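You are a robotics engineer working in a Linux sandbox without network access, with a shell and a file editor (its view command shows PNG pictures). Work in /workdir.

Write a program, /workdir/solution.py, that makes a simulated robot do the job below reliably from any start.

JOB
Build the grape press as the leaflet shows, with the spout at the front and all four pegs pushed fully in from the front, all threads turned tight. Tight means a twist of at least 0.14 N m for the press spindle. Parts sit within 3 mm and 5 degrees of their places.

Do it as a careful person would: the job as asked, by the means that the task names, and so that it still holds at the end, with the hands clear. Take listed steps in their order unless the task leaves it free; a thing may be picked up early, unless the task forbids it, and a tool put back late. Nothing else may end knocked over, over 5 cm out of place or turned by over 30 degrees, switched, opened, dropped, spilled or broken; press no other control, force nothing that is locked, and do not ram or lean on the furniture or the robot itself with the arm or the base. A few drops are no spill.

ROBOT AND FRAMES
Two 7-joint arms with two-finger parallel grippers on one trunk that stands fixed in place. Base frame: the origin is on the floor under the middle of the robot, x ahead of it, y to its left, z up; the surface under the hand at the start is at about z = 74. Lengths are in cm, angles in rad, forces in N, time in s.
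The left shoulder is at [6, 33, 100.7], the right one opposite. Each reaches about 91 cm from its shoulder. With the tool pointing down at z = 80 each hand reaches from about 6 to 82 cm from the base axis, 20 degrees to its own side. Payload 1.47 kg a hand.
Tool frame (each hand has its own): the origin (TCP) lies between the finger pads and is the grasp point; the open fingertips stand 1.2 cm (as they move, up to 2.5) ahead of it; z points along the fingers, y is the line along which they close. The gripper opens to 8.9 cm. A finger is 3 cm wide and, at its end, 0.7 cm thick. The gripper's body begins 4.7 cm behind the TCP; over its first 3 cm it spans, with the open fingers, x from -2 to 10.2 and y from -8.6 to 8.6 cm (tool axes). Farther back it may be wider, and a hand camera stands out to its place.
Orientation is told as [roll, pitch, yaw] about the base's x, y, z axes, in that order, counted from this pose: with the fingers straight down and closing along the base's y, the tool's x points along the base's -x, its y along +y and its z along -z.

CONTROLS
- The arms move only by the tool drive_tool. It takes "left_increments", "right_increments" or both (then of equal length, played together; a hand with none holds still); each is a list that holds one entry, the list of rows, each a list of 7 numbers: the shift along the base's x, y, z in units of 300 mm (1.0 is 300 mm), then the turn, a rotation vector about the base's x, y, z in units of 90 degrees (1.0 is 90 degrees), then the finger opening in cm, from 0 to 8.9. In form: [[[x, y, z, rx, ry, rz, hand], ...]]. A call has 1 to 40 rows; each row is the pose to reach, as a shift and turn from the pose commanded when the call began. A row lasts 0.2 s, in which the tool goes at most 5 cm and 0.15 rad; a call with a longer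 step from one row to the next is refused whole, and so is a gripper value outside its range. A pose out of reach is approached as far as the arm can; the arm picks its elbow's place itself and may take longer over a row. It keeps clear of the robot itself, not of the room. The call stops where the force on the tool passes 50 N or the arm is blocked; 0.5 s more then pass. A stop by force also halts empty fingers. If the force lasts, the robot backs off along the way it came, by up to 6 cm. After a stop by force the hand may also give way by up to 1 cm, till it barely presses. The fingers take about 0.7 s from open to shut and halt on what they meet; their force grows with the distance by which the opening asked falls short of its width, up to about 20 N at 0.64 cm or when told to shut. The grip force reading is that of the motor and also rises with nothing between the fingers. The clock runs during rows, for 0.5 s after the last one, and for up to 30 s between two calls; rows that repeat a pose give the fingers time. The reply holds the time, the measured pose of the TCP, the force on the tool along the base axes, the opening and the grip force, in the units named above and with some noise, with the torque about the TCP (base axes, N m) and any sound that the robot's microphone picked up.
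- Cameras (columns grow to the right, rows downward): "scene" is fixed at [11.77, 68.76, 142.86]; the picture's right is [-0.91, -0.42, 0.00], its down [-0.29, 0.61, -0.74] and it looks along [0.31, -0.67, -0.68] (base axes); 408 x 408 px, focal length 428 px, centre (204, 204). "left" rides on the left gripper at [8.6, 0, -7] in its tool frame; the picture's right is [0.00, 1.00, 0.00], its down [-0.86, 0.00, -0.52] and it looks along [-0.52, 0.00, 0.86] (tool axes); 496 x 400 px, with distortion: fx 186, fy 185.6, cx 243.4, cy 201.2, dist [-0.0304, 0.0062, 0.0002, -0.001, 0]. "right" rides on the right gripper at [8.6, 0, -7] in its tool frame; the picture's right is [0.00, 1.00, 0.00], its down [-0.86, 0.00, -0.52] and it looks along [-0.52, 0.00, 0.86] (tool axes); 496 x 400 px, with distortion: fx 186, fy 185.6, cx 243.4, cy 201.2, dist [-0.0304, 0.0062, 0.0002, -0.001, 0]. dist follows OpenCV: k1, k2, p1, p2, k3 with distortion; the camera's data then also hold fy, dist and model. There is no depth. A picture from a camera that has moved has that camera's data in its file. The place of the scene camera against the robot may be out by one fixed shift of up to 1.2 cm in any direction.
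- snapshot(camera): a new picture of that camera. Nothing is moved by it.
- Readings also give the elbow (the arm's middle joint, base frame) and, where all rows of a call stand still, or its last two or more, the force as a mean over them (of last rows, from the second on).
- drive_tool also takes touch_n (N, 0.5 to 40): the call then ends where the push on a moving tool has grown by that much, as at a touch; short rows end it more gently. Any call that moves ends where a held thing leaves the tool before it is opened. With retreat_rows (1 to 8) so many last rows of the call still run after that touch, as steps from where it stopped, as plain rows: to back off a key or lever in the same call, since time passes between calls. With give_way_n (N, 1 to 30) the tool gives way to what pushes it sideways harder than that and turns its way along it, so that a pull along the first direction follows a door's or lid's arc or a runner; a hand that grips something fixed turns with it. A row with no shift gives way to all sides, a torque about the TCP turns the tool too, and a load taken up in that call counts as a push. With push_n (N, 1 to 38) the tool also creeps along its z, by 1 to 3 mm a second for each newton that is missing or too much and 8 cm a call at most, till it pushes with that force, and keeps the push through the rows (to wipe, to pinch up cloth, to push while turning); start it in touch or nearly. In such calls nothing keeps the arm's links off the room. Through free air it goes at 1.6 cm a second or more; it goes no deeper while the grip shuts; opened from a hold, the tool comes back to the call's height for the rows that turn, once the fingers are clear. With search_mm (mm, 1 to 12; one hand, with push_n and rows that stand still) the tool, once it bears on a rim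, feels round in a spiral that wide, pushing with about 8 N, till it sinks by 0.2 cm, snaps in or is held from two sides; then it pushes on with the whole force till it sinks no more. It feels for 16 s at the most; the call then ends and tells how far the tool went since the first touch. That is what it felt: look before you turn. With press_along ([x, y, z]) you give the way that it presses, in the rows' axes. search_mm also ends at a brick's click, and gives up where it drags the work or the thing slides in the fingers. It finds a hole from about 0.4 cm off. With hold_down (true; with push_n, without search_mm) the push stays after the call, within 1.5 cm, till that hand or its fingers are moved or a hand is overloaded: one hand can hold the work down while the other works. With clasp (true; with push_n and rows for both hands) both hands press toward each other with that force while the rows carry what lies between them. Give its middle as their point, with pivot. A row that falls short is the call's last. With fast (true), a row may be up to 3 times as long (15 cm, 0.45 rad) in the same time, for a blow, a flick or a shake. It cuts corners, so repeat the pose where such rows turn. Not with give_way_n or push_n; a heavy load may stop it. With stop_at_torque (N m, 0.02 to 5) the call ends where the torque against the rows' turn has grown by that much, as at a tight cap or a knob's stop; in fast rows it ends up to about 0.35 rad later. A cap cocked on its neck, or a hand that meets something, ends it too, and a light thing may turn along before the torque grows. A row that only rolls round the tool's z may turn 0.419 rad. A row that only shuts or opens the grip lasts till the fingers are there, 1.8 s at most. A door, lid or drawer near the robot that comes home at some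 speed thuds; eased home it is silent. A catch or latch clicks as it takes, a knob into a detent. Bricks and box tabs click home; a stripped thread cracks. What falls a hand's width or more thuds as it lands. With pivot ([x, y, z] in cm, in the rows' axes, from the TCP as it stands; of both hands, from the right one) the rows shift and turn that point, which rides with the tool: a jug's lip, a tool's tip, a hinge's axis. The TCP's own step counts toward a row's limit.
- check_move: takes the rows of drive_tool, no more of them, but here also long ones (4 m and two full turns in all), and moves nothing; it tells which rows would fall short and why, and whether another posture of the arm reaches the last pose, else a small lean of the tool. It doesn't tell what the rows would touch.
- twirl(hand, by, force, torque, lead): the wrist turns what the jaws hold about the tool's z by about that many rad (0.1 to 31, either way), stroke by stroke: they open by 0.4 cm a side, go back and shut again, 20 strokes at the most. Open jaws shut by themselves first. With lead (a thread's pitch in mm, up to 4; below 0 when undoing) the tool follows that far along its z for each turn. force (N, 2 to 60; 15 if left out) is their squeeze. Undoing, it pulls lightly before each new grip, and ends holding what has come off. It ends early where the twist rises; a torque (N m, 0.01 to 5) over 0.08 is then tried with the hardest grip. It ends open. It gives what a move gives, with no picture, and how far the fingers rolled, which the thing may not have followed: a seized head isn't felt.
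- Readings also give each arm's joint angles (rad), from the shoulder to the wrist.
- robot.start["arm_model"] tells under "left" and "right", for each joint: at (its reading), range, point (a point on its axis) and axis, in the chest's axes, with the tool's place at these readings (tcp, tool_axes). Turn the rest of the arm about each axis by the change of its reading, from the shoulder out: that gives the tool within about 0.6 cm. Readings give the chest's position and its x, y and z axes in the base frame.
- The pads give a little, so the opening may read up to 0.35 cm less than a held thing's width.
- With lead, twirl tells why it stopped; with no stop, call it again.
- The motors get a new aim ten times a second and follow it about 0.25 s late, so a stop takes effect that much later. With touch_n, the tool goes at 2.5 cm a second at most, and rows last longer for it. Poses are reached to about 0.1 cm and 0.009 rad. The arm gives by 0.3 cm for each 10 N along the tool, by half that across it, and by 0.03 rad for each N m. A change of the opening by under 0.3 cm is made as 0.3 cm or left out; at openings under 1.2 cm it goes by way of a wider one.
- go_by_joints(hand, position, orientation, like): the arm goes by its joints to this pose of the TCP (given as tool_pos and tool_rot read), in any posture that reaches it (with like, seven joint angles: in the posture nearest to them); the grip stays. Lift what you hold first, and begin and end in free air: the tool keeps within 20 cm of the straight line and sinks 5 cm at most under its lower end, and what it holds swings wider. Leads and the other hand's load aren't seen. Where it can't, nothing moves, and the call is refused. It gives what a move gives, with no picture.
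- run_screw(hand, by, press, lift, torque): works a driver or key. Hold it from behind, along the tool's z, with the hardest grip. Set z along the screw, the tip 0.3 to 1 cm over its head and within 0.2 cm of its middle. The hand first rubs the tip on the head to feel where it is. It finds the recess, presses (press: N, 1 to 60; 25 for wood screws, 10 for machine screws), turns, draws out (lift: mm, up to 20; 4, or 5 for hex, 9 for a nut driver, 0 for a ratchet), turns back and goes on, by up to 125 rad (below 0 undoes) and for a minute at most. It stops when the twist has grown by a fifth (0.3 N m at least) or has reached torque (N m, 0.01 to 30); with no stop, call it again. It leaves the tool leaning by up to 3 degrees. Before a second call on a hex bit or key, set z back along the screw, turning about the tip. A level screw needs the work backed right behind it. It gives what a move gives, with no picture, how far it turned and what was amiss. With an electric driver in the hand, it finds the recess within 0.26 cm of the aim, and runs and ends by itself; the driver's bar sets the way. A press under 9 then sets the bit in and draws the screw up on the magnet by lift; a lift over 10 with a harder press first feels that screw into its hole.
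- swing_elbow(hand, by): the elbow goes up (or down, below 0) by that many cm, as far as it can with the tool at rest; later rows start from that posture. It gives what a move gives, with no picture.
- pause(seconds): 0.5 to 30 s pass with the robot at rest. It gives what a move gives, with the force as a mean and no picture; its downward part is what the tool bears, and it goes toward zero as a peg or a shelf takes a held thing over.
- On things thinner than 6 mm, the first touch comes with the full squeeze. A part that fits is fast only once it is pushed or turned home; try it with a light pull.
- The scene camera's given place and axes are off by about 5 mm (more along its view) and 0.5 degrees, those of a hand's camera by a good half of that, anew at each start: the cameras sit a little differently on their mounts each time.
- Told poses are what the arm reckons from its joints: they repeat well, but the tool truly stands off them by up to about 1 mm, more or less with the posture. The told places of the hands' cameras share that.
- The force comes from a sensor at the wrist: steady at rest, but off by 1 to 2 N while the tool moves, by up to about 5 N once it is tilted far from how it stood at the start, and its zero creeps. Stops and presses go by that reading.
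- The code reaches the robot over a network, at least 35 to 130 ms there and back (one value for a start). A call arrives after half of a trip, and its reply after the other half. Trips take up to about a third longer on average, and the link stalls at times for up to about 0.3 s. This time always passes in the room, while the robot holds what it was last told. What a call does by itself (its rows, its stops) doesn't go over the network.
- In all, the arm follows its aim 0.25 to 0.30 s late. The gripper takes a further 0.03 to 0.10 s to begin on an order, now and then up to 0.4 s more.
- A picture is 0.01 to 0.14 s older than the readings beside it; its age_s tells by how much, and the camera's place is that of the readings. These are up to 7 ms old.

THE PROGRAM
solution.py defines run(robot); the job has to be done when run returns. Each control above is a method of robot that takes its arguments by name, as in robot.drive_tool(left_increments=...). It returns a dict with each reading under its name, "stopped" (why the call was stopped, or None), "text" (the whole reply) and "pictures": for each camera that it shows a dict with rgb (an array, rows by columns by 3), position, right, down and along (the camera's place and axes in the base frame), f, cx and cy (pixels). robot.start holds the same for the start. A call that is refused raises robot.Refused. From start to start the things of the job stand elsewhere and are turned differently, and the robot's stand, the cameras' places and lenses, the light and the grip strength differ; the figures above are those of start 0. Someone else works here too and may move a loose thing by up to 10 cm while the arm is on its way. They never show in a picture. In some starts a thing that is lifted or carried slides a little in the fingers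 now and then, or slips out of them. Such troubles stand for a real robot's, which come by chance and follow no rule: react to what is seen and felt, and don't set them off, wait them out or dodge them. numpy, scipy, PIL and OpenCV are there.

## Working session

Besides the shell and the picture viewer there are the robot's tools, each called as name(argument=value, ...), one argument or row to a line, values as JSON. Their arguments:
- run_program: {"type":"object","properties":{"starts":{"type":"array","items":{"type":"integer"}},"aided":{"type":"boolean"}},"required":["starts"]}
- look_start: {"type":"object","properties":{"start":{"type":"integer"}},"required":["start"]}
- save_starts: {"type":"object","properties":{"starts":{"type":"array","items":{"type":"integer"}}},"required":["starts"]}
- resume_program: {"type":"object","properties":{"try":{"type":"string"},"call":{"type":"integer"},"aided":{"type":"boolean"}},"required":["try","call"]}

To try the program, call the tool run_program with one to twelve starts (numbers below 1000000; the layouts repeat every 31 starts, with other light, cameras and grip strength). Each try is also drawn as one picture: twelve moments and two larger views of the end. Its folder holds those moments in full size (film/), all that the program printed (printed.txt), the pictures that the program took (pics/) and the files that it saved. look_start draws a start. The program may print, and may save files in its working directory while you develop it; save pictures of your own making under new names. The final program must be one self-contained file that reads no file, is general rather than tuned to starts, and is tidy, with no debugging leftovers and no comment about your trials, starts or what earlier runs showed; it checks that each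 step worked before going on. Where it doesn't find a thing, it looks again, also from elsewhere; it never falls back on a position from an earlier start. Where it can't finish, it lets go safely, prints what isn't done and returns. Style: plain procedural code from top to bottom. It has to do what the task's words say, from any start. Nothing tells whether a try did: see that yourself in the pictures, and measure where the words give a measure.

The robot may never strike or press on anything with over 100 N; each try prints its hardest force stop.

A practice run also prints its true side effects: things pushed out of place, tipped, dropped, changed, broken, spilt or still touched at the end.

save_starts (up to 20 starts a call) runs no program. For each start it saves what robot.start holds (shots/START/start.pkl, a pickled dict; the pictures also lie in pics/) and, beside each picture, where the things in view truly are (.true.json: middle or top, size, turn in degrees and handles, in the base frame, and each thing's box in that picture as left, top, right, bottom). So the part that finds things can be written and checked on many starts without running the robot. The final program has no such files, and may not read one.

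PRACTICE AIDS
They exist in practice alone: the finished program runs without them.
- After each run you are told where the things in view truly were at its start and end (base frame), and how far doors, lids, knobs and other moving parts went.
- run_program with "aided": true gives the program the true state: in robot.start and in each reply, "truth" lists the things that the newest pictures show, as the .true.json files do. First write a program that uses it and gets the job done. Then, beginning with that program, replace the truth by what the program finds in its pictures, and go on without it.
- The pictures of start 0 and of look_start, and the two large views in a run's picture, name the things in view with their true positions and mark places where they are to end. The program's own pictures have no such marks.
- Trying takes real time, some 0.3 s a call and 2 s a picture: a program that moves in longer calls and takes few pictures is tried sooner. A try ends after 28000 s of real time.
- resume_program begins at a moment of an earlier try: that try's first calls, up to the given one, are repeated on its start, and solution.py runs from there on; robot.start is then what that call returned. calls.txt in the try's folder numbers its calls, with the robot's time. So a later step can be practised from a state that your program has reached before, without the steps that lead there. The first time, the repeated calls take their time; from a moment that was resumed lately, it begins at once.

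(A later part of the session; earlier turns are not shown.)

```bash
cd /workdir/dev; cat s0_parts.py s1_arm.py
```

```text
"""Builds the grape press: finds the parts with the hand cameras, then plans, fits and checks them one by one.

Lengths are in cm. A pose is a 4 x 4 matrix in the robot's base frame.
"""
from itertools import product
from types import SimpleNamespace

import cv2
import numpy as np
from scipy import ndimage
from scipy.spatial import cKDTree
from scipy.spatial.transform import Rotation

TABLE = 74.0
CORNER, FAR_CORNER = np.array([14.0, -80.0, TABLE]), np.array([96.0, 80.0, TABLE + 36])
CELL = 0.5
HANDS = ("left", "right")
SIDE = {"left": 1, "right": -1}
OTHER = {"left": "right", "right": "left"}
X, Y, Z = np.eye(3)
SAME = np.eye(4)
inv = np.linalg.inv
norm = np.linalg.norm
state = SimpleNamespace()


# ---------------------------------------------------------------- poses

def shift(vector):
    pose = np.eye(4)
    pose[:3, 3] = vector
    return pose


def turn(axis, degrees):
    pose = np.eye(4)
    pose[:3, :3] = Rotation.from_rotvec(np.radians(degrees) * axis).as_matrix()
    return pose


def apply(pose, points):
    return points @ pose[..., :3, :3].swapaxes(-1, -2) + pose[..., None, :3, 3]


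def turn_between(start, end):
    return Rotation.from_matrix(end[..., :3, :3] @ start[..., :3, :3].swapaxes(-1, -2)).as_rotvec()


def pointing_down(place, yaw, tilt=0):
    """A tool pose. With yaw 180 the camera is on the far side, and tilt swings the fingers toward that side."""
    return shift(place) @ turn(Z, yaw) @ turn(Y, tilt + 180)


# ---------------------------------------------------------------- the shapes of the parts

def box(centre, size, colour=None, edged=True):
    """A block; without a colour it is an opening or a marking, of which only the edges count."""
    return SimpleNamespace(axis=None, slant=None, centre=np.array(centre, float), half=np.array(size) / 2, colour=colour,
                           edged=edged)


def seam(start, end):
    """A single straight edge."""
    piece = box(np.add(start, end) / 2, np.abs(np.subtract(end, start)))
    piece.slant = np.sign(np.subtract(end, start))
    return piece


def rod(axis, centre, diameter, length, colour=None, bore=0.0, edged=True):
    piece = box(centre, np.where(np.arange(3) == axis, length, diameter), colour, edged)
    piece.axis, piece.bore = axis, bore / 2
    return piece


BOTH = (-1, 1)
POST_Y = 10.5
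PEG_SLOTS = (-6.9, -2.3, 2.3, 6.9)
PARTS = ("pan", "basket", "plate", "block", "post", "peg", "beam", "spindle")
STEPS = ("pan", "basket", "plate", "block", "post", "post", "peg", "peg", "beam", "peg", "peg", "spindle")
SHAPES = {
    "base": [box((0, 0, 4.2), (4.8, 27.4, 3.6), "oak")]
    + [box((s * 4.7, 0, 4.2), (4.6, 14.0, 3.6), "oak") for s in BOTH]
    + [box((0, s * 5.16, 1.2), (19.3, 3.1, 2.4), "walnut") for s in BOTH]
    + [box((0, s * POST_Y, 4.2), (1.7, 2.7, 3.6)) for s in BOTH]
    + [rod(0, (0, s * POST_Y, 4.2), 1.0, 4.8) for s in BOTH]
    + [rod(2, (s * 5.18, t * 5.18, 6.5), 1.5, 1.0, "walnut") for s in BOTH for t in BOTH],
    "pan": [rod(2, (0, 0, 1.0), 12.65, 2.0, "red", 12.2, False), rod(2, (0, 0, 2.0), 13.1, 0, "red", 12.4),
            rod(2, (0, 0, 0.15), 12.2, 0.3, "red", 0, False), rod(2, (0, 0, 0), 12.65, 0),
            box((-7.7, 0, 0.15), (2.9, 2.7, 0.3), "red", False), seam((-9.15, -1.35, 0.15), (-9.15, 1.35, 0.15))]
    + [box((x, s * 1.2, height / 2), (1.4, 0.3, height), "red", False) for s in BOTH for x, height in ((-7.05, 1.4), (-8.45, 0.85))]
    + [seam((-6.5, s * 1.35, high), (-9.15, s * 1.35, low)) for s in BOTH for high, low in ((2.0, 0.9), (0, 0))],
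    "basket": [rod(2, (0, 0, 3.75), 10.2, 7.5, "maple", 8.8), rod(2, (0, 0, 7.45), 8.8, 0), rod(2, (0, 0, 4.65), 8.8, 0),
               rod(2, (0, 0, 2.3), 8.8, 4.6, "dark", 0, False)],
    "plate": [rod(2, (0, 0, 0.6), 8.5, 1.2, "maple"), rod(2, (0, 0, 2.3), 3.2, 2.2, "maple"),
              rod(2, (0, 0, 3.8), 0.7, 0.8, "steel")],
    "block": [rod(2, (0, 0, 1.17), 4.3, 2.34, "walnut")],
    "post": [box((0, 0, 0), (3.2, 3.6, 12.4), "oak")]
    + [box((0, 0, s * 7.925), (1.5, 2.55, 3.45), "oak") for s in BOTH]
    + [rod(0, (0, 0, s * 8.0), 1.0, 1.5) for s in BOTH],
    "peg": [rod(2, (0, 0, -1.05), 1.7, 1.9, "walnut"), rod(2, (0, 0, 2.6), 0.95, 5.4, "walnut")],
    "beam": [box((0, 0, 1.8), (4.8, 27.4, 3.6), "oak"), rod(2, (0, 0, 3.8), 4.0, 0), rod(2, (0, 0, 3.8), 2.2, 0)]
    + [box((0, s * POST_Y, 1.8), (1.7, 2.7, 3.6)) for s in BOTH]
    + [rod(0, (0, s * POST_Y, 1.8), 1.0, 4.8) for s in BOTH],
    "spindle": [rod(2, (0, 0, 8.5), 3.2, 2.4, "maple"), rod(1, (0, 0, 8.35), 1.2, 8.6, "maple"),
                rod(2, (0, 0, 4.65), 2.0, 5.3, "maple"), rod(2, (0, 0, 1.0), 1.35, 2.0, "maple")]
    + [rod(1, (0, s * 4.95, 8.35), 1.6, 1.5, "maple", 0, False) for s in BOTH],
    "post holder": [box((0, 0, 1.9), (8.0, 23.0, 3.8), "maple")],
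    "peg holder": [box((0, 0, 0.95), (5.2, 19.0, 1.9), "maple", False), box((0, 0, 1.3), (5.2, 19.0, 2.6))]
    + [box((0, y, 2.2), (5.2, length, 0.8), "maple", False) for y, length in ((-8.6, 1.8), (-4.6, 3), (0, 3), (4.6, 3), (8.6, 1.8))],
    "leaflet": [box((0.1, 0, 14.85), (0.2, 42.0, 29.7), "paper")],
    "dish": [rod(2, (0, 0, 2.2), 15.5, 4.4, "clay")],
    "jug": [rod(2, (0, 0, 2.5), 13.0, 5.0, "green"), rod(2, (0, 0, 10.5), 21.0, 11.0, "green")],
    "unseen": [box((65, 0, 9.5), (90, 220, 19), "dark"), box((93, 0, 12.5), (34, 220, 25), "dark")],
}


# the ways in which each thing can lie on the table, and the turns that leave it looking the same
LYING = turn(Y, 90)
RESTS = {kind: [SAME] for kind in SHAPES}
RESTS["post"] = [shift(1.6 * Z) @ LYING, shift(1.8 * Z) @ turn(X, 90), shift(9.7 * Z)]
RESTS["spindle"] = [SAME, shift(0.68 * Z) @ turn(Y, 83.5)]
RESTS["peg"] = [shift(0.85 * Z) @ turn(Y, 94.5)]
RESTS["leaflet"] = [turn(Y, 26.8)]
ROUND = ("basket", "plate", "block", "peg")
ALIKE = {kind: [SAME] for kind in SHAPES}
ALIKE.update({kind: [SAME, turn(Z, 180)] for kind in ("base", "beam", "spindle", "post holder", "peg holder")})
ALIKE["post"] = [SAME, turn(X, 180), turn(Y, 180), turn(Z, 180)]
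LIMITS = {kind: [piece.centre + s * piece.half for piece in shape for s in BOTH] for kind, shape in SHAPES.items()}
HALF = {kind: np.ptp(limits, axis=0) / 2 for kind, limits in LIMITS.items()}
CENTRE = {kind: np.min(limits, axis=0) + HALF[kind] for kind, limits in LIMITS.items()}
SIZE = {kind: norm(half) for kind, half in HALF.items()}


def new_thing(kind, pose):
    return SimpleNamespace(kind=kind, pose=pose, shape=SHAPES[kind], fitted=False, belief=None, merit=0)


def distance_to(shape, points):
    """Signed distance from points, given in the shape's frame, to its solid pieces."""
    nearest = np.full(points.shape[:-1], 99.0)
    for piece in shape:
        if piece.colour is None:
            continue
        local = points - piece.centre
        if piece.axis is None:
            over = [np.abs(local[..., i]) - piece.half[i] for i in range(3)]
        else:
            radius = np.hypot(local[..., piece.axis - 1], local[..., piece.axis - 2])
            radial = radius - piece.half[piece.axis - 1]
            over = [np.maximum(radial, piece.bore - radius) if piece.bore else radial,
                    np.abs(local[..., piece.axis]) - piece.half[piece.axis]]
        outside = np.sqrt(sum(np.maximum(o, 0) ** 2 for o in over))
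        nearest = np.minimum(nearest, outside + np.minimum(np.max(over, axis=0), 0))
    return nearest


def middle(thing):
    return thing.pose[:3, :3] @ CENTRE[thing.kind] + thing.pose[:3, 3]


def grown(shape, by):
    return [SimpleNamespace(**{**vars(p), "half": (p.half + by).clip(0.1), "bore": 0}) for p in shape if p.colour]


def skin(shape, step):
    """Points spread over the surface of a shape."""
    found = []
    for piece in shape:
        if piece.colour is None:
            continue
        grid = np.array(list(product(*[np.linspace(-1, 1, int(2 * h / step) + 2) for h in piece.half])))
        grid = grid[np.abs(grid).max(axis=1) > 0.999]
        if piece.axis is not None:
            across = np.arange(3) != piece.axis
            ring = grid[:, across]
            grid[:, across] *= (np.abs(ring).max(axis=1) / norm(ring, axis=1).clip(1e-9))[:, None]
        found.append(piece.centre + piece.half * grid)
    found = np.concatenate(found)
    return found[np.abs(distance_to(shape, found)) < 0.01]


def room(points, pads, things):
    """How much more than their pads the points (... x n x 3) stand off the table and the things."""
    flat, pads = points.reshape(-1, 3), np.broadcast_to(pads, points.shape[:-1]).ravel()
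    spare = flat[:, 2] - TABLE - pads
    lows, highs = flat.T.copy() - (pads + 2), flat.T.copy() + (pads + 2)
    for thing in things:
        centre, half = middle(thing)[:, None], np.abs(thing.pose[:3, :3]) @ HALF[thing.kind][:, None]
        near = np.flatnonzero(((highs > centre - half) & (lows < centre + half)).all(axis=0))
        if len(near):
            local = (flat[near] - thing.pose[:3, 3]) @ thing.pose[:3, :3]
            spare[near] = np.minimum(spare[near], distance_to(thing.shape, local) - pads[near])
    return spare.reshape(points.shape[:-1]).min(axis=-1).clip(None, 2)


# ---------------------------------------------------------------- the arms and hands as models

HAND_BODY = [box((0.5, 0, -6.4), (5.4, 10.6, 3.4), "white"), box((0, 0, -11.8), (7.4, 10.6, 7.4), "white"),
             box((-4.4, 0, -10.1), (2.8, 5.0, 3.8), "black"), box((9.3, 0, -8.0), (3.4, 2.8, 3.2), "black"),
             box((5.8, 0, -10.6), (3.8, 1.6, 3.4), "black")]
CAMERA = np.array([8.6, 0, -7])
BODY_SKIN = np.vstack([skin(HAND_BODY[:1], 1.8), skin(HAND_BODY[1:], 3.0)])
POLE = np.array([-14.0, 0.0])
PARKED = {hand: pointing_down((24, side * 80, 112), 180 + side * 69) for hand, side in SIDE.items()}
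CLEARANCE = 1.5  # kept on the way from one place to another
UNSEEN = new_thing("unseen", shift(TABLE * Z))  # where things may stand that aren't known


def fingertip(opening):
    """How far the fingertips stand ahead of the tool's origin."""
    return 2.5 - 1.3 * (opening / 8.9) ** 2.2


def finger_shape(opening):
    tip, half = fingertip(opening), opening / 2
    pieces = (((half + 0.35, tip - 0.5), (3.0, 0.7, 1.0)), ((half + 0.6, tip - 2.6), (3.0, 1.2, 3.2)),
              ((half + 1.7, tip - 5.0), (2.4, 2.2, 1.8)), ((half + 3.2, tip - 6.4), (2.4, 2.6, 1.8)))
    return [box((0, s * y, z), size, "black") for s in BOTH for (y, z), size in pieces]


def hand_points(opening):
    """Points on the hand, in the tool's frame, and the clearance that each should keep."""
    fingers = skin(finger_shape(opening), 1.1)
    pads = np.where(fingers[:, 2] > fingertip(opening) - 4.3, 0.2, 0.4)
    return np.vstack([fingers, BODY_SKIN]), np.concatenate([pads, np.full(len(BODY_SKIN), 1.0)])


def read_arm(hand):
    model = {key: np.array(value, float) for key, value in state.robot.start["arm_model"][hand].items()}
    chest = np.eye(4)
    chest[:3, :3], chest[:3, 3] = np.transpose(state.reply["chest axes"]), state.reply["chest position"]
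    axes, points = model["axis"] / norm(model["axis"], axis=1)[:, None] @ chest[:3, :3].T, apply(chest, model["point"])
    twists = np.zeros((7, 4, 4))
    twists[:, :3, :3] = np.cross(np.eye(3), axes[:, None])
    twists[:, :3, 3] = np.cross(points, axes)
    home = shift(model["tcp"])
    home[:3, :3] = Rotation.from_matrix(model["tool_axes"].T).as_matrix()
    return SimpleNamespace(at=model["at"], low=model["range"][:, 0], high=model["range"][:, 1], axes=axes,
                           points=points, twists=twists, home=chest @ home)


def forward(hand, joints):
    """Tool poses, joint axes and joint places for rows of joint angles."""
    arm = state.arms[hand]
    chain = np.broadcast_to(SAME, (len(joints), 4, 4))
    axes, places = [], []
    for i, twist in enumerate(arm.twists):
        axes.append(chain[:, :3, :3] @ arm.axes[i])
        places.append(chain[:, :3, :3] @ arm.points[i] + chain[:, :3, 3])
        angle = (joints[:, i] - arm.at[i])[:, None, None]
        chain = chain @ (SAME + np.sin(angle) * twist + (1 - np.cos(angle)) * (twist @ twist))
    return chain @ arm.home, np.stack(axes, 1), np.stack(places, 1)


def inverse(hand, poses, joints, rounds=30):
    """Joint angles near the given ones that reach the poses with the elbow up, and whether they do."""
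    arm = state.arms[hand]
    joints = joints.copy()
    for step in range(rounds):
        tools, axes, places = forward(hand, joints)
        error = np.hstack([(poses[:, :3, 3] - tools[:, :3, 3]) / 30, turn_between(tools, poses)])
        effect = np.concatenate([np.cross(axes, tools[:, None, :3, 3] - places) / 30, axes], axis=2)
        drift = np.zeros_like(joints)
        drift[:, 2] = -0.3 * joints[:, 2] * (step < rounds - 5)
        wanted = error - np.einsum("nji,nj->ni", effect, drift)
        change = drift + (effect @ np.linalg.solve(effect.swapaxes(1, 2) @ effect + 0.002 * np.eye(6),
                                                   wanted[..., None]))[..., 0]
        joints += change / np.maximum(1, 2 * np.abs(change).max(axis=1, keepdims=True))
        joints[:, 0::2] = (joints[:, 0::2] + np.pi) % (2 * np.pi) - np.pi
        joints[:, 1::2] = joints[:, 1::2].clip(arm.low[1::2], arm.high[1::2])
    return joints, norm(error, axis=1) < 0.003


def skeleton(hand, joints):
    """The tool poses and points along the arm: 8 on column and upper arm, 6 on the forearm, 6 on the hand."""
    tools, _, places = forward(hand, joints)
    lines = ((places[:, 0] - 27 * Z, places[:, 0], 4), (places[:, 0], places[:, 2], 4), (places[:, 3], places[:, 4], 6))
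    points = [a + (b - a) * k / n for a, b, n in lines for k in range(1, n + 1)]
    on_hand = np.array([[0, 0, -25], [0, 0, -19], [0, 0, -13], [0, 0, -7], [0, 0, -1], [6, 0, -9]])
    return tools, np.concatenate([np.stack(points, 1), apply(tools, on_hand)], axis=1)


def arm_room(hand, joints, things):
    """The tool poses, the arm's room to spare toward the robot itself, and that toward the table and the things."""
    tools, points = skeleton(hand, joints)
    apart = norm(points[:, 4:, None] - state.idle[OTHER[hand]], axis=-1).min(axis=(1, 2)) - 18.5
    own = norm(points[:, 13:, None] - points[:, None, :8], axis=-1).min(axis=(1, 2)) - 15.5
    pole = norm(points[..., :2] - POLE, axis=-1).min(axis=1) - 17
    return tools, np.min([apart, own, pole], axis=0), room(points[:, 8:16], np.array([8.0] * 6 + [6.5, 5.5]), things)


def strain(hand, joints, things):
    """How awkward the postures are; infinite for those that are not to be used."""
    arm = state.arms[hand]
    play = np.minimum(joints - arm.low, arm.high - joints)
    play[:, 3] = np.minimum(play[:, 3], joints[:, 3] - 0.42)
    spare = np.minimum(*arm_room(hand, joints, things)[1:])
    cost = 6 * ((0.6 - play).clip(0) ** 2).sum(axis=1) + 0.5 * np.abs(joints[:, 2]) + 0.1 * np.abs(joints[:, 4])
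    return np.where((play.min(axis=1) > 0.12) & (spare > 0), cost + 0.45 * (2 - spare), np.inf)


def postures(hand, chains, things):
    """For each chain of tool poses (n x k x 4 x 4), the best joint angles along it and their strain."""
    arm = state.arms[hand]
    out = chains[:, 0, :3, 3] - 25 * chains[:, 0, :3, 2] - arm.points[0]
    wrists = np.array([(roll, bend, spin) for roll, bend in ((0, 1.2), (0, -0.7), (1.6, 0.9), (-1.6, 0.9))
                       for spin in (-1.6, 1.6)])
    joints = np.zeros((len(chains), len(wrists), 7))
    joints[..., 0] = (np.arctan2(out[:, 1], out[:, 0]) * arm.axes[0, 2])[:, None]
    joints[..., 3], joints[..., 4:] = 1.8, wrists
    joints = joints.reshape(-1, 7)
    chains = np.repeat(chains, len(wrists), axis=0)
    found, cost = np.zeros(chains.shape[:2] + (7,)), np.zeros(len(chains))
    for k in range(chains.shape[1]):
        alive = np.isfinite(cost)
        if not alive.any():
            break
        solved, reached = inverse(hand, chains[alive, k], joints[alive], 12 if k else 30)
        if k:
            reached &= np.abs(solved - joints[alive]).max(axis=1) < 1.0
        cost[alive] = np.maximum(cost[alive], np.where(reached, strain(hand, solved, things), np.inf))
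        joints[alive] = found[alive, k] = solved
    best = cost.reshape(-1, len(wrists)).argmin(axis=1) + np.arange(0, len(cost), len(wrists))
    return found[best], cost[best]


# ---------------------------------------------------------------- moving

def measured_joints(hand):
    return np.array(state.reply[hand + "_joint angles"])


def arms_now():
    return {hand: skeleton(hand, measured_joints(hand)[None])[1][0] for hand in HANDS}


def tool(hand):
    pose = shift(state.reply[hand + "_tool_pos"])
    pose[:3, :3] = Rotation.from_euler("xyz", state.reply[hand + "_tool_rot"]).as_matrix()
    return pose @ turn(Y, 180)


def rows_along(hand, poses, step):
    """Rows that lead from the tool's pose through the poses in straight lines."""
    rows, start = [], tool(hand)
    for a, b in zip([start] + poses[:-1], poses):
        way, spin = b[:3, 3] - a[:3, 3], turn_between(a, b)
        count = int(max(1, np.ceil(norm(way) / step), np.ceil(norm(spin) / 0.12)))
        for k in np.arange(1, count + 1) / count:
            rotation = Rotation.from_rotvec(k * spin) * Rotation.from_rotvec(turn_between(start, a))
            rows.append([*((a[:3, 3] + k * way - start[:3, 3]) / 30), *(rotation.as_rotvec() / (np.pi / 2)),
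                         state.opening[hand]])
    return rows


def drive(hand, rows, **options):
    state.reply = state.robot.drive_tool(**{hand + "_increments": [rows]}, **options)
    return state.reply["stopped"]


def move(hand, pose, step=3.0, **options):
    """Moves the tool in a straight line; tells whether it got there."""
    for _ in range(4):
        rows = rows_along(hand, [pose], step)
        if drive(hand, rows[:40], **options):
            return False
        if len(rows) <= 40:
            break
    return norm(tool(hand)[:3, 3] - pose[:3, 3]) < 0.4


def stand(hand, rows, **options):
    return drive(hand, [[0, 0, 0, 0, 0, 0, state.opening[hand]]] * rows, **options)


def set_fingers(hand, opening):
    state.opening[hand] = float(np.clip(opening, 0, 8.9))
    stand(hand, 2)


def obstacles(*left_out):
    return [t for t in state.things + state.clutter if not any(t is other for other in left_out)]


def path_room(hand, start, end, points, pads, things):
    """The least room to spare for the arm and these points of the hand on the way between two postures."""
    joints = np.linspace(start, end, int(np.abs(end - start).max() / 0.04) + 2)
    tools, inner, outer = arm_room(hand, joints, things)
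    if inner.min() < min(0, inner[0]) - 0.3:
        return -99
    return min(outer.min(), room(apply(tools, points), pads, things).min())


def ways_out(hand, joints, *moving):
    """Postures to which the tool can rise or draw back from this one, each with the length of that way."""
    arm, pose = state.arms[hand], forward(hand, joints[None])[0][0]
    least = min(path_room(hand, joints, joints, *moving) - 0.2, 0.2)
    inward = (arm.points[0] - pose[:3, 3]) * (1, 1, 0)
    found = [(0, [joints])]
    for extra, way in enumerate((Z, Z - pose[:3, 2], Z + 0.6 * inward / norm(inward), Z - 0.6 * inward / norm(inward))):
        stops = [joints]
        for length in (4, 9, 15, 22, 30):
            (raised,), (reached,) = inverse(hand, (shift(length * way / norm(way)) @ pose)[None], stops[-1][None], 12)
            if not reached or np.abs(raised - stops[-1]).max() > 0.8 or (np.abs(raised) > arm.high - 0.08)[0::2].any() \
                    or path_room(hand, stops[-1], raised, *moving) < least:
                break
            stops = stops + [raised]
            found.append((length + 4 * extra, [joints, *stops[2:-1:2], raised]))
    return found


def route(hand, start, goal, opening, load, things):
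    """Postures that lead from start to goal: with a load as low as is clear, else well above the table."""
    points, pads = hand_points(opening)
    if load:
        carried = apply(load.pose, skin(load.thing.shape, 1.5))
        points, pads = np.vstack([points, carried]), np.concatenate([pads, np.full(len(carried), 0.3)])
    ends = sorted(product(*(ways_out(hand, joints, points, pads, things) for joints in (start, goal))),
                  key=lambda pair: pair[0][0] + pair[1][0] + 0.5 * abs(pair[0][0] - pair[1][0]))
    places = forward(hand, np.array([start, goal]))[0][:, :3, 3]
    far = not load and norm(places[0] - places[1]) > 20
    for avoided in ([things + [UNSEEN], things] if far else [things]):
        free = {id(stops): path_room(hand, stops[-1], stops[-1], points, pads, avoided) >= CLEARANCE
                for stops in {id(stops): stops for pair in ends for _, stops in pair}.values()}
        pairs = [(out, back) for (_, out), (_, back) in ends if free[id(out)] and free[id(back)]]
        ways = [(out, [], back) for out, back in pairs[:60]]
        for (lean, fold), (out, back) in product(((-0.1, 1.5), (-0.4, 1.5), (-0.1, 1.1)), pairs[::len(pairs) // 6 + 1]):
            ways.append((out, [np.array([q[0], lean, 0, fold, *q[4:]]) for q in (out[-1], back[-1])], back))
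        for out, high, back in ways:
            stops = [out[-1], *high, back[-1]]
            if all(upright(hand, a, b, load) and path_room(hand, a, b, points, pads, avoided) >= CLEARANCE
                   for a, b in zip(stops, stops[1:])):
                return out + high + back[::-1]
    return None


def upright(hand, start, end, load):
    """Whether the basket, if that is the load, stays upright on the way between two postures."""
    if not load or load.thing.kind != "basket":
        return True
    return (forward(hand, np.linspace(start, end, 12))[0] @ load.pose)[:, 2, 2].min() > 0.85


def hop(hand, joints, pose=None, splits=2):
    """Goes by the joints to a posture nearby; where that is refused, in halves, and at last in a straight line."""
    pose = forward(hand, joints[None])[0][0] if pose is None else pose
    angles = Rotation.from_matrix((pose @ turn(Y, 180))[:3, :3]).as_euler("xyz")
    try:
        state.reply = state.robot.go_by_joints(hand=hand, position=pose[:3, 3].tolist(),
                                               orientation=angles.tolist(), like=joints.tolist())
    except state.robot.Refused:
        if splits == 0:
            return move(hand, pose)
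        return hop(hand, (measured_joints(hand) + joints) / 2, None, splits - 1) and hop(hand, joints, pose, splits - 1)
    return not state.reply["stopped"]


def travel(hand, goal, pose=None):
    """Takes the arm by its joints to the goal posture, and the tool to the pose if one is given."""
    load = state.load[hand]
    state.idle = arms_now()
    way = route(hand, measured_joints(hand), goal, state.reply[hand + "_grip_width"], load, obstacles(load and load.thing))
    if way is None:
        return False
    stops = [q for a, b in zip(way, way[1:]) for q in np.linspace(a, b, int(np.ceil(np.abs(b - a).max() / 0.7)) + 1)[1:]]
    return all(hop(hand, q) for q in stops[:-1]) and hop(hand, goal, pose)


def go_to(hand, pose):
    """Takes the empty hand to a pose in free air; tells whether it got there."""
    points, pads = hand_points(state.opening[hand])
    state.idle = arms_now()
    joints, cost = postures(hand, pose[None, None], obstacles())
    return np.isfinite(cost[0]) and room(apply(pose, points), pads, obstacles()) > 1 and travel(hand, joints[0, 0], pose)


def park(hand):
    """Takes the arm out of the other one's way, to the side of the table."""
    return norm(tool(hand)[:3, 3] - PARKED[hand][:3, 3]) < 3 or go_to(hand, PARKED[hand])


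def make_way_for(hand):
    return park(OTHER[hand]) or not state.load[hand] and park(hand) and park(OTHER[hand])
```

```bash
cd /workdir/dev; cat s4_plan.py
```

```text
# ---------------------------------------------------------------- planning how to take and place a part

GAP, TIGHT_GAP = 1.6, 0.9  # how much wider than a part the fingers open, where there is room and where there is little
STANDOFF = 7.0  # how far back the hand halts to look at a part
LIFTS = [4 * Z] + [apply(turn(Z, yaw), np.array([aside, 0, up]))[0] for aside, up in ((2, 4), (4, 3), (5, 1.2))
                   for yaw in range(0, 360, 30)]
HOVER = 2.5  # how far short of touching a part halts before it is put in
PEG_OUT = 2.2  # how far a peg is left sticking out before it is pushed home
DOWN = turn(Y, 180)


def grips(frame, width, tilts=(0,), depths=(0,), cost=0.0):
    """Ways to grip a part at a frame of its own, along whose z the fingers point and along whose y they close."""
    return [SimpleNamespace(pose=frame @ turn(Y, tilt) @ turn(Z, flip) @ shift((depth - fingertip(width)) * Z),
                            width=width, openings=(width + GAP, width + TIGHT_GAP), cost=cost + max(depths) - depth)
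            for tilt, flip, depth in product(tilts, (0, 180), depths)]


def unhindered(kind, candidates):
    """The grips in which only the pads touch the part."""
    surface = skin(SHAPES[kind], 0.5)
    return [grip for grip in candidates if distance_to(HAND_BODY, apply(inv(grip.pose), surface)).min() > 0.7
            and distance_to(SHAPES[kind], apply(grip.pose, hand_points(grip.width + 0.6)[0])).min() > 0.2]


WALL = DOWN @ turn(Z, 90)
HUB_GRIPS = grips(shift(7.6 * Z) @ WALL, 3.2)
GRIPS = {
    "pan": [grip for angle in (0, 67, -67, 113, -113) for grip in grips(
        turn(Z, angle) @ shift((6.3, 0, 0.75)) @ turn(Y, 8.5) @ WALL, 0.5, cost=abs(angle) / 200)],
    "basket": grips(shift((4.7, 0, 5.5)) @ WALL, 1.07) + grips(shift((4.7, 0, 5.5)) @ WALL, 1.07, (-20, 20), cost=1.5),
    "plate": grips(shift(1.6 * Z) @ DOWN, 3.15) + grips(shift(2.0 * Z) @ DOWN, 3.15, (20,), cost=1.5),
    "block": grips(shift(0.5 * Z) @ DOWN, 4.2) + grips(shift(0.9 * Z) @ DOWN, 4.2, (20,), cost=1.5),
    "post": unhindered("post", [grip for z in (0, 2.2, 4.4) for spin, width in ((0, 3.6), (90, 3.2)) for grip in grips(
        shift(z * Z) @ turn(Z, spin), width, range(15, 181, 15), (1.0, 0.6, 0.2), z / 15)]),
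    "peg": [grip for z in (-1.3, -1.7, -2.1) for grip in grips(shift(z * Z), 1.8, (45, 60, 75, 90), (0.7, 0.4), -1.3 - z)],
    "beam": unhindered("beam", [grip for y in (0, 2.5, 5) for grip in grips(
        shift((0, y, 1.8)) @ WALL, 4.8, (-30, -15, 0, 15, 30), (1.0, 0.2), y / 4)]),
    "spindle": HUB_GRIPS + unhindered("spindle", [
        grip for z in (4.7, 5.4) for spin in (0, 8, -8, 16, -16, 30, -30, 90) for grip in grips(
            shift(z * Z) @ turn(Z, spin), 2.05, (75, 90, 105, 120, 135), (0.8, 0.55, 0.35), 1.0)]),
}
PUSHES = [SimpleNamespace(pose=shift(-2 * Z) @ turn(Y, tilt) @ shift((1.5, 0, -fingertip(0))) @ turn(Z, flip),
                          openings=(0, 0), cost=abs(tilt - 40) / 40) for tilt in (25, 40, 55, 70) for flip in (0, 180)]
TWINS = {**ALIKE, **{kind: [turn(Z, angle) for angle in range(0, 360, 15)] for kind in ROUND}}


def goal_at(pose, depth=0.0, way=-Z):
    """A place for a part: on the table, or so deep in a seat that it enters along this way."""
    return SimpleNamespace(pose=pose, depth=depth, way=way, snug=depth > 0)


def sits_at(thing, goal):
    """Whether the part is in this seat; a peg may be more or less far in."""
    along = (middle(thing) - middle(new_thing(thing.kind, goal.pose))) @ goal.way
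    along = np.clip(along, -1.2, PEG_OUT) * (thing.kind == "peg")
    return near(thing.kind, thing.pose, shift(along * goal.way) @ goal.pose, 0.45, 7 if thing.kind in ("peg", "spindle") else 3.5)


def hand_room(chains, openings, things):
    """The room to spare round the open hand on its way along each chain of three tool poses."""
    spare = np.full(len(chains), 1.0)
    for opening in set(openings):
        points, pads = hand_points(opening)
        for share, end in ((0, 0), *product((0.35, 1), (0, 2))):
            clear = (spare > 0) & (openings == opening)
            poses = (1 - share) * chains[clear, 1] + share * chains[clear, end]
            spare[clear] = np.minimum(spare[clear], room(apply(poses, points), pads, things) + share * 0.2)
    return spare


def workable(options, hands, things):
    """For each option and hand that can follow its chain of tool poses clear of the things, a costed copy."""
    options = [option for option in options if option.chain[1][2, 2] < 0.1]
    if not options:
        return []
    state.idle = state.parked
    chains = np.array([option.chain for option in options])
    wide, narrow = np.transpose([option.grip.openings for option in options])
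    nearby = [t for t in things if norm(chains[:, 1, :3, 3] - middle(t), axis=1).min() < SIZE[t.kind] + 28]
    spare = hand_room(chains, wide, nearby)
    tight = spare <= 0
    openings = np.where(tight, narrow, wide)
    spare[tight] = hand_room(chains[tight], openings[tight], nearby).clip(None, 0.1)
    found = []
    for hand in hands:
        wrists = chains[:, 1, :3, 3] - 25 * chains[:, 1, :3, 2]
        chosen = np.flatnonzero((spare > 0) & (norm(wrists - state.arms[hand].points[1], axis=1) < 73))
        if len(chosen):
            for k, joints, cost in zip(chosen, *postures(hand, chains[chosen], things)):
                cost += 1.5 * (1 - spare[k]) ** 2 + (1 + chains[k, 1, 2, 2]) ** 2 + 0.7 * tight[k]
                cost += 2 * sum(np.abs((pose - chains[k, 1]) * (6, 6, 6, 1)).max() < 1 for pose in state.shunned)
                if np.isfinite(cost):
                    found.append(SimpleNamespace(**vars(options[k]), hand=hand, joints=joints, opening=openings[k], cost=cost))
    return found


def leans_on(other, thing):
    return not other.fitted and not near(other.kind, other.pose, at_rest(other), 0.6, 6) \
        and distance_to(thing.shape, apply(inv(thing.pose) @ other.pose, skin(other.shape, 0.5))).min() < 0.4


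def ways_to_take(thing, things, candidates=None):
    """The ways in which a hand can come to the part, grip it and lift it."""
    if any(other.kind in ("post", "spindle") and middle(other)[2] > middle(thing)[2] and leans_on(other, thing)
           for other in things):
        return []
    lift = next((lift for lift in LIFTS if not in_the_way(
        thing, [shift(share * lift) @ thing.pose for share in (0.4, 0.7, 1.0, 1.3)], things)), None)
    for rolls in ((0,), (-12, 12))[:1 + (thing.kind == "post")]:  # the fingers roll a post square as they shut
        options = []
        for grip, twin, roll in product(candidates or GRIPS[thing.kind], TWINS[thing.kind], rolls):
            pose = thing.pose @ twin @ turn(Z, roll) @ grip.pose
            if lift is not None and abs(pose[2, 1]) < 0.7:
                options.append(SimpleNamespace(grip=grip, twin=twin @ turn(Z, roll),
                                               chain=[pose @ shift(-STANDOFF * Z), pose, shift(lift) @ pose]))
        takes = workable(options, HANDS, things)
        if takes:
            break
    return takes


def ways_to_place(kind, takes, goals, things):
    """The ways in which the hands, with the grips of these takes, can put the part in and draw back."""
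    options = []
    for grip, twin, goal in product({id(take.grip): take.grip for take in takes}.values(), TWINS[kind], goals):
        pose = goal.pose @ twin @ grip.pose
        options.append(SimpleNamespace(grip=grip, twin=twin, goal=goal, chain=[
            shift(-(goal.depth + HOVER) * goal.way) @ pose, pose, pose @ shift(-STANDOFF * Z)]))
    return workable(options, {take.hand for take in takes}, things)


def ways_to_push(peg, home, back):
    """The ways in which shut fingers can push the peg home, from that far back and with room beyond; the best first."""
    options = []
    for push, twin in product(PUSHES, TWINS["peg"]):
        pose = home @ twin @ push.pose
        start, beyond = (shift(along * home[:3, 2]) @ pose for along in (-back, 0.6))
        options.append(SimpleNamespace(grip=push, home=pose, chain=[start, beyond, start @ shift(-4 * Z)]))
    return sorted(workable(options, HANDS, obstacles(peg)), key=effort)


def viewpoints(hand, thing, former):
    """Postures in which the hand's camera sees much of the thing, from another side than the former place; the best first."""
    points = apply(thing.pose, np.random.default_rng(0).permutation(skin(thing.shape, 0.5))[:50])
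    target = middle(thing)
    tools = np.array([pointing_down(target, yaw, tilt) @ turn(Z, roll) @ shift(-(back + SIZE[thing.kind] / 2) * Z)
                      for yaw, tilt, roll, back in product(range(0, 360, 30), (15, 40), range(0, 360, 90), (12, 20))])
    tools = tools[room(apply(tools, hand_points(0)[0]), hand_points(0)[1], obstacles()) > 1.9]
    joints, costs = postures(hand, tools[:, None], obstacles()) if len(tools) else (np.zeros((0, 1, 7)), [])
    screens = [t for t in obstacles(thing) if norm(middle(t) - target) < SIZE[t.kind] + 8]
    found = []
    for pose, posture, cost in zip(tools, joints[:, 0], costs):
        if cost < 2:
            eye = apply(pose, CAMERA)[0]
            share = 1 - np.any([np.zeros(len(points))] + [hidden(screen, eye, points) for screen in screens], axis=0).mean()
            aside = norm(np.cross(eye - target, former - target)) / norm(eye - target) / norm(former - target)
            detour = cost + 0.5 * np.abs(posture - measured_joints(hand)).sum()
            found.append((share * (0.2 + aside) / norm(eye - target) / (4 + detour), posture))
    return [posture for _, posture in sorted(found, key=lambda item: -item[0])]


def effort(way):
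    """The cost of a way, with that of getting there from the arm's present posture."""
    return way.cost + way.grip.cost + 0.15 * np.abs(way.joints[0] - measured_joints(way.hand)).sum()


def in_the_way(thing, poses, things):
    """Whether the part, in these poses, would run deeper into one of the things than it seems to be now."""
    surface = skin(thing.shape, 0.8)
    points = np.array([apply(pose, surface) for pose in [thing.pose, *poses]])
    gaps = [distance_to(t.shape, apply(inv(t.pose), points)).min(axis=1) for t in things]
    return any(gap[1:].min() < min(0, gap[0] - 0.05) for gap in gaps)


def plan_transfer(thing, goals, things):
    """The best way to take the part and the way to put it in at one of the goals; None if there is none."""
    goals = [goal for goal in goals if not in_the_way(
        thing, [shift(-back * goal.way) @ goal.pose for back in np.linspace(0, goal.depth + HOVER, 5)],
        [t for t in things if not t.fitted])]
    takes = ways_to_take(thing, things) if goals else []
    pairs = [(take.cost + place.cost + take.grip.cost + 0.1 * np.abs(take.joints[2] - place.joints[0]).sum(), take, place)
             for place in ways_to_place(thing.kind, takes, goals, things) for take in takes
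             if take.hand == place.hand and take.grip is place.grip]
    for cost, take, place in sorted(pairs, key=lambda pair: pair[0])[:12]:
        load = SimpleNamespace(thing=thing, pose=inv(take.grip.pose))
        if route(take.hand, take.joints[2], place.joints[0], take.grip.width, load, things):
            return SimpleNamespace(thing=thing, take=take, place=place, goals=goals, cost=cost)
    return None


def free_spots(thing):
    """Spots on the table with room round them for the part, the best first."""
    spots = np.array([(x, y, TABLE + 2) for x in range(30, 72, 3) for y in range(-60, 61, 3)])
    spare = np.min([distance_to(t.shape, apply(inv(t.pose), spots)) for t in obstacles(thing)] + [over_table(spots) + 2], axis=0)
    spare -= SIZE[thing.kind]
    ahead = apply(inv(fitted("base")[0].pose), spots)
    usable = (spare > 1) & ((ahead[:, 0] > 0) | (np.abs(ahead[:, 1]) > POST_Y + SIZE[thing.kind] + 5))
    worth = spare.clip(None, 7) - 0.08 * norm(spots - middle(thing), axis=1) - 0.1 * np.abs(spots[:, 0] - 50)
    chosen = []
    for spot in spots[usable][np.argsort(-worth[usable])]:
        if all(norm(spot - other) > 10 for other in chosen):
            chosen.append(spot)
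    return chosen


def resting_places(thing):
    """For each of a few free spots, the poses in which the part can be put down there."""
    rest = at_rest(thing)
    rest = shift((*-apply(rest, CENTRE[thing.kind])[0, :2], 0)) @ rest
    yaws = (0,) if thing.kind in ("basket", "plate", "block") else range(0, 360, 45)
    return [[shift((*spot[:2], 0)) @ turn(Z, yaw) @ rest for yaw in yaws] for spot in free_spots(thing)[:4]]


def plan_aside(thing, goals=()):
    """A plan to put the part down on a free spot; with goals, such that it can be taken on to one of them."""
    things = obstacles(thing)
    if not ways_to_take(thing, things):
        return None
    for poses in resting_places(thing):
        poses = [pose for pose in poses if not goals or plan_transfer(new_thing(thing.kind, pose), goals, things)]
        plan = plan_transfer(thing, [goal_at(pose) for pose in poses], things)
        if plan:
            return plan
    return None


def plan_step(parts, goals):
    """A plan to put one of the parts in or, failing that, one that makes way for it or gives a better hold on it."""
    plans = [plan for plan in (plan_transfer(part, goals, obstacles(part)) for part in parts) if plan]
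    if plans:
        return min(plans, key=lambda plan: plan.cost)
    for part in parts:
        sites = np.array([middle(part)] + [goal.pose[:3, 3] for goal in goals])
        for other in obstacles(part):
            if other.kind in PARTS and not other.fitted and distance_to(other.shape, apply(inv(other.pose), sites)).min() < 16:
                plan = plan_transfer(part, goals, obstacles(part, other)) and plan_aside(other)
                if plan:
                    return plan
    return next(filter(None, (plan_aside(part, goals) for part in parts)), None)


def fitted(kind):
    return [thing for thing in state.things if thing.kind == kind and thing.fitted]


def loose(kind):
    return [thing for thing in state.things if thing.kind == kind and not thing.fitted]


def places(kind):
    """The places on the press, as far as it is built, where the next part of this kind may go."""
    base = fitted("base")[0].pose

    def centred(host, height, share):
        """The place at this height, moved from the base's axis toward that of the host by a share."""
        axes = [thing.pose[:3, 3] + thing.pose[:3, 2] * (TABLE + height - thing.pose[2, 3]) / thing.pose[2, 2]
                for thing in fitted(host)]
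        return shift((*share * (np.mean(axes, axis=0) - base[:3, 3])[:2], height)) @ base

    if kind == "post":
        goals = [goal_at(base @ shift((0, s * POST_Y, 12.2)), 3.5) for s in BOTH]
    elif kind == "peg":
        level = fitted("beam")[0].pose @ shift(1.8 * Z) if fitted("beam") else base @ shift(4.2 * Z)
        level = level @ turn(Z, 180 * (level[0, 0] < 0))
        goals = [goal_at(level @ shift((-2.4 - PEG_OUT, s * POST_Y, 0)) @ LYING, 3.2, level[:3, 0]) for s in BOTH]
    else:
        host, height, share, depth = {"pan": ("base", 6.0, 0, 1.5), "basket": ("pan", 6.4, 0.3, 2.0),
                                      "plate": ("basket", 11.6, 0.5, 2.6), "block": ("plate", 15.0, 0.9, 1.2),
                                      "beam": ("post", 18.4, 0.7, 3.5), "spindle": ("beam", 20.3, 1, 2.0)}[kind]
        goals = [goal_at(centred(host, height, share), depth)]
    if kind == "spindle":
        goals = [goal_at(goals[0].pose @ turn(Z, yaw), goals[0].depth) for yaw in range(0, 180, 30)]
    return [goal for goal in goals if not any(near(kind, goal.pose, t.pose, 4, 181) for t in fitted(kind))]


def boxed_in(steps):
    """The parts that will be hard to get at when their turn comes, because of the press as it will then stand."""
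    things, found = state.things, []
    state.things = [SimpleNamespace(**vars(thing), real=thing) for thing in things]
    for kind in steps:
        parts = loose(kind)
        if not parts:
            break
        if kind in ("post", "beam", "spindle"):
            fixed = [t for t in obstacles() if t.fitted or t.kind not in PARTS]
            found += [part.real for part in parts if not any(take.cost < 2.5 for take in ways_to_take(part, fixed))]
        parts[0].pose, parts[0].fitted = places(kind)[0].pose, True
    state.things = things
    return found
```

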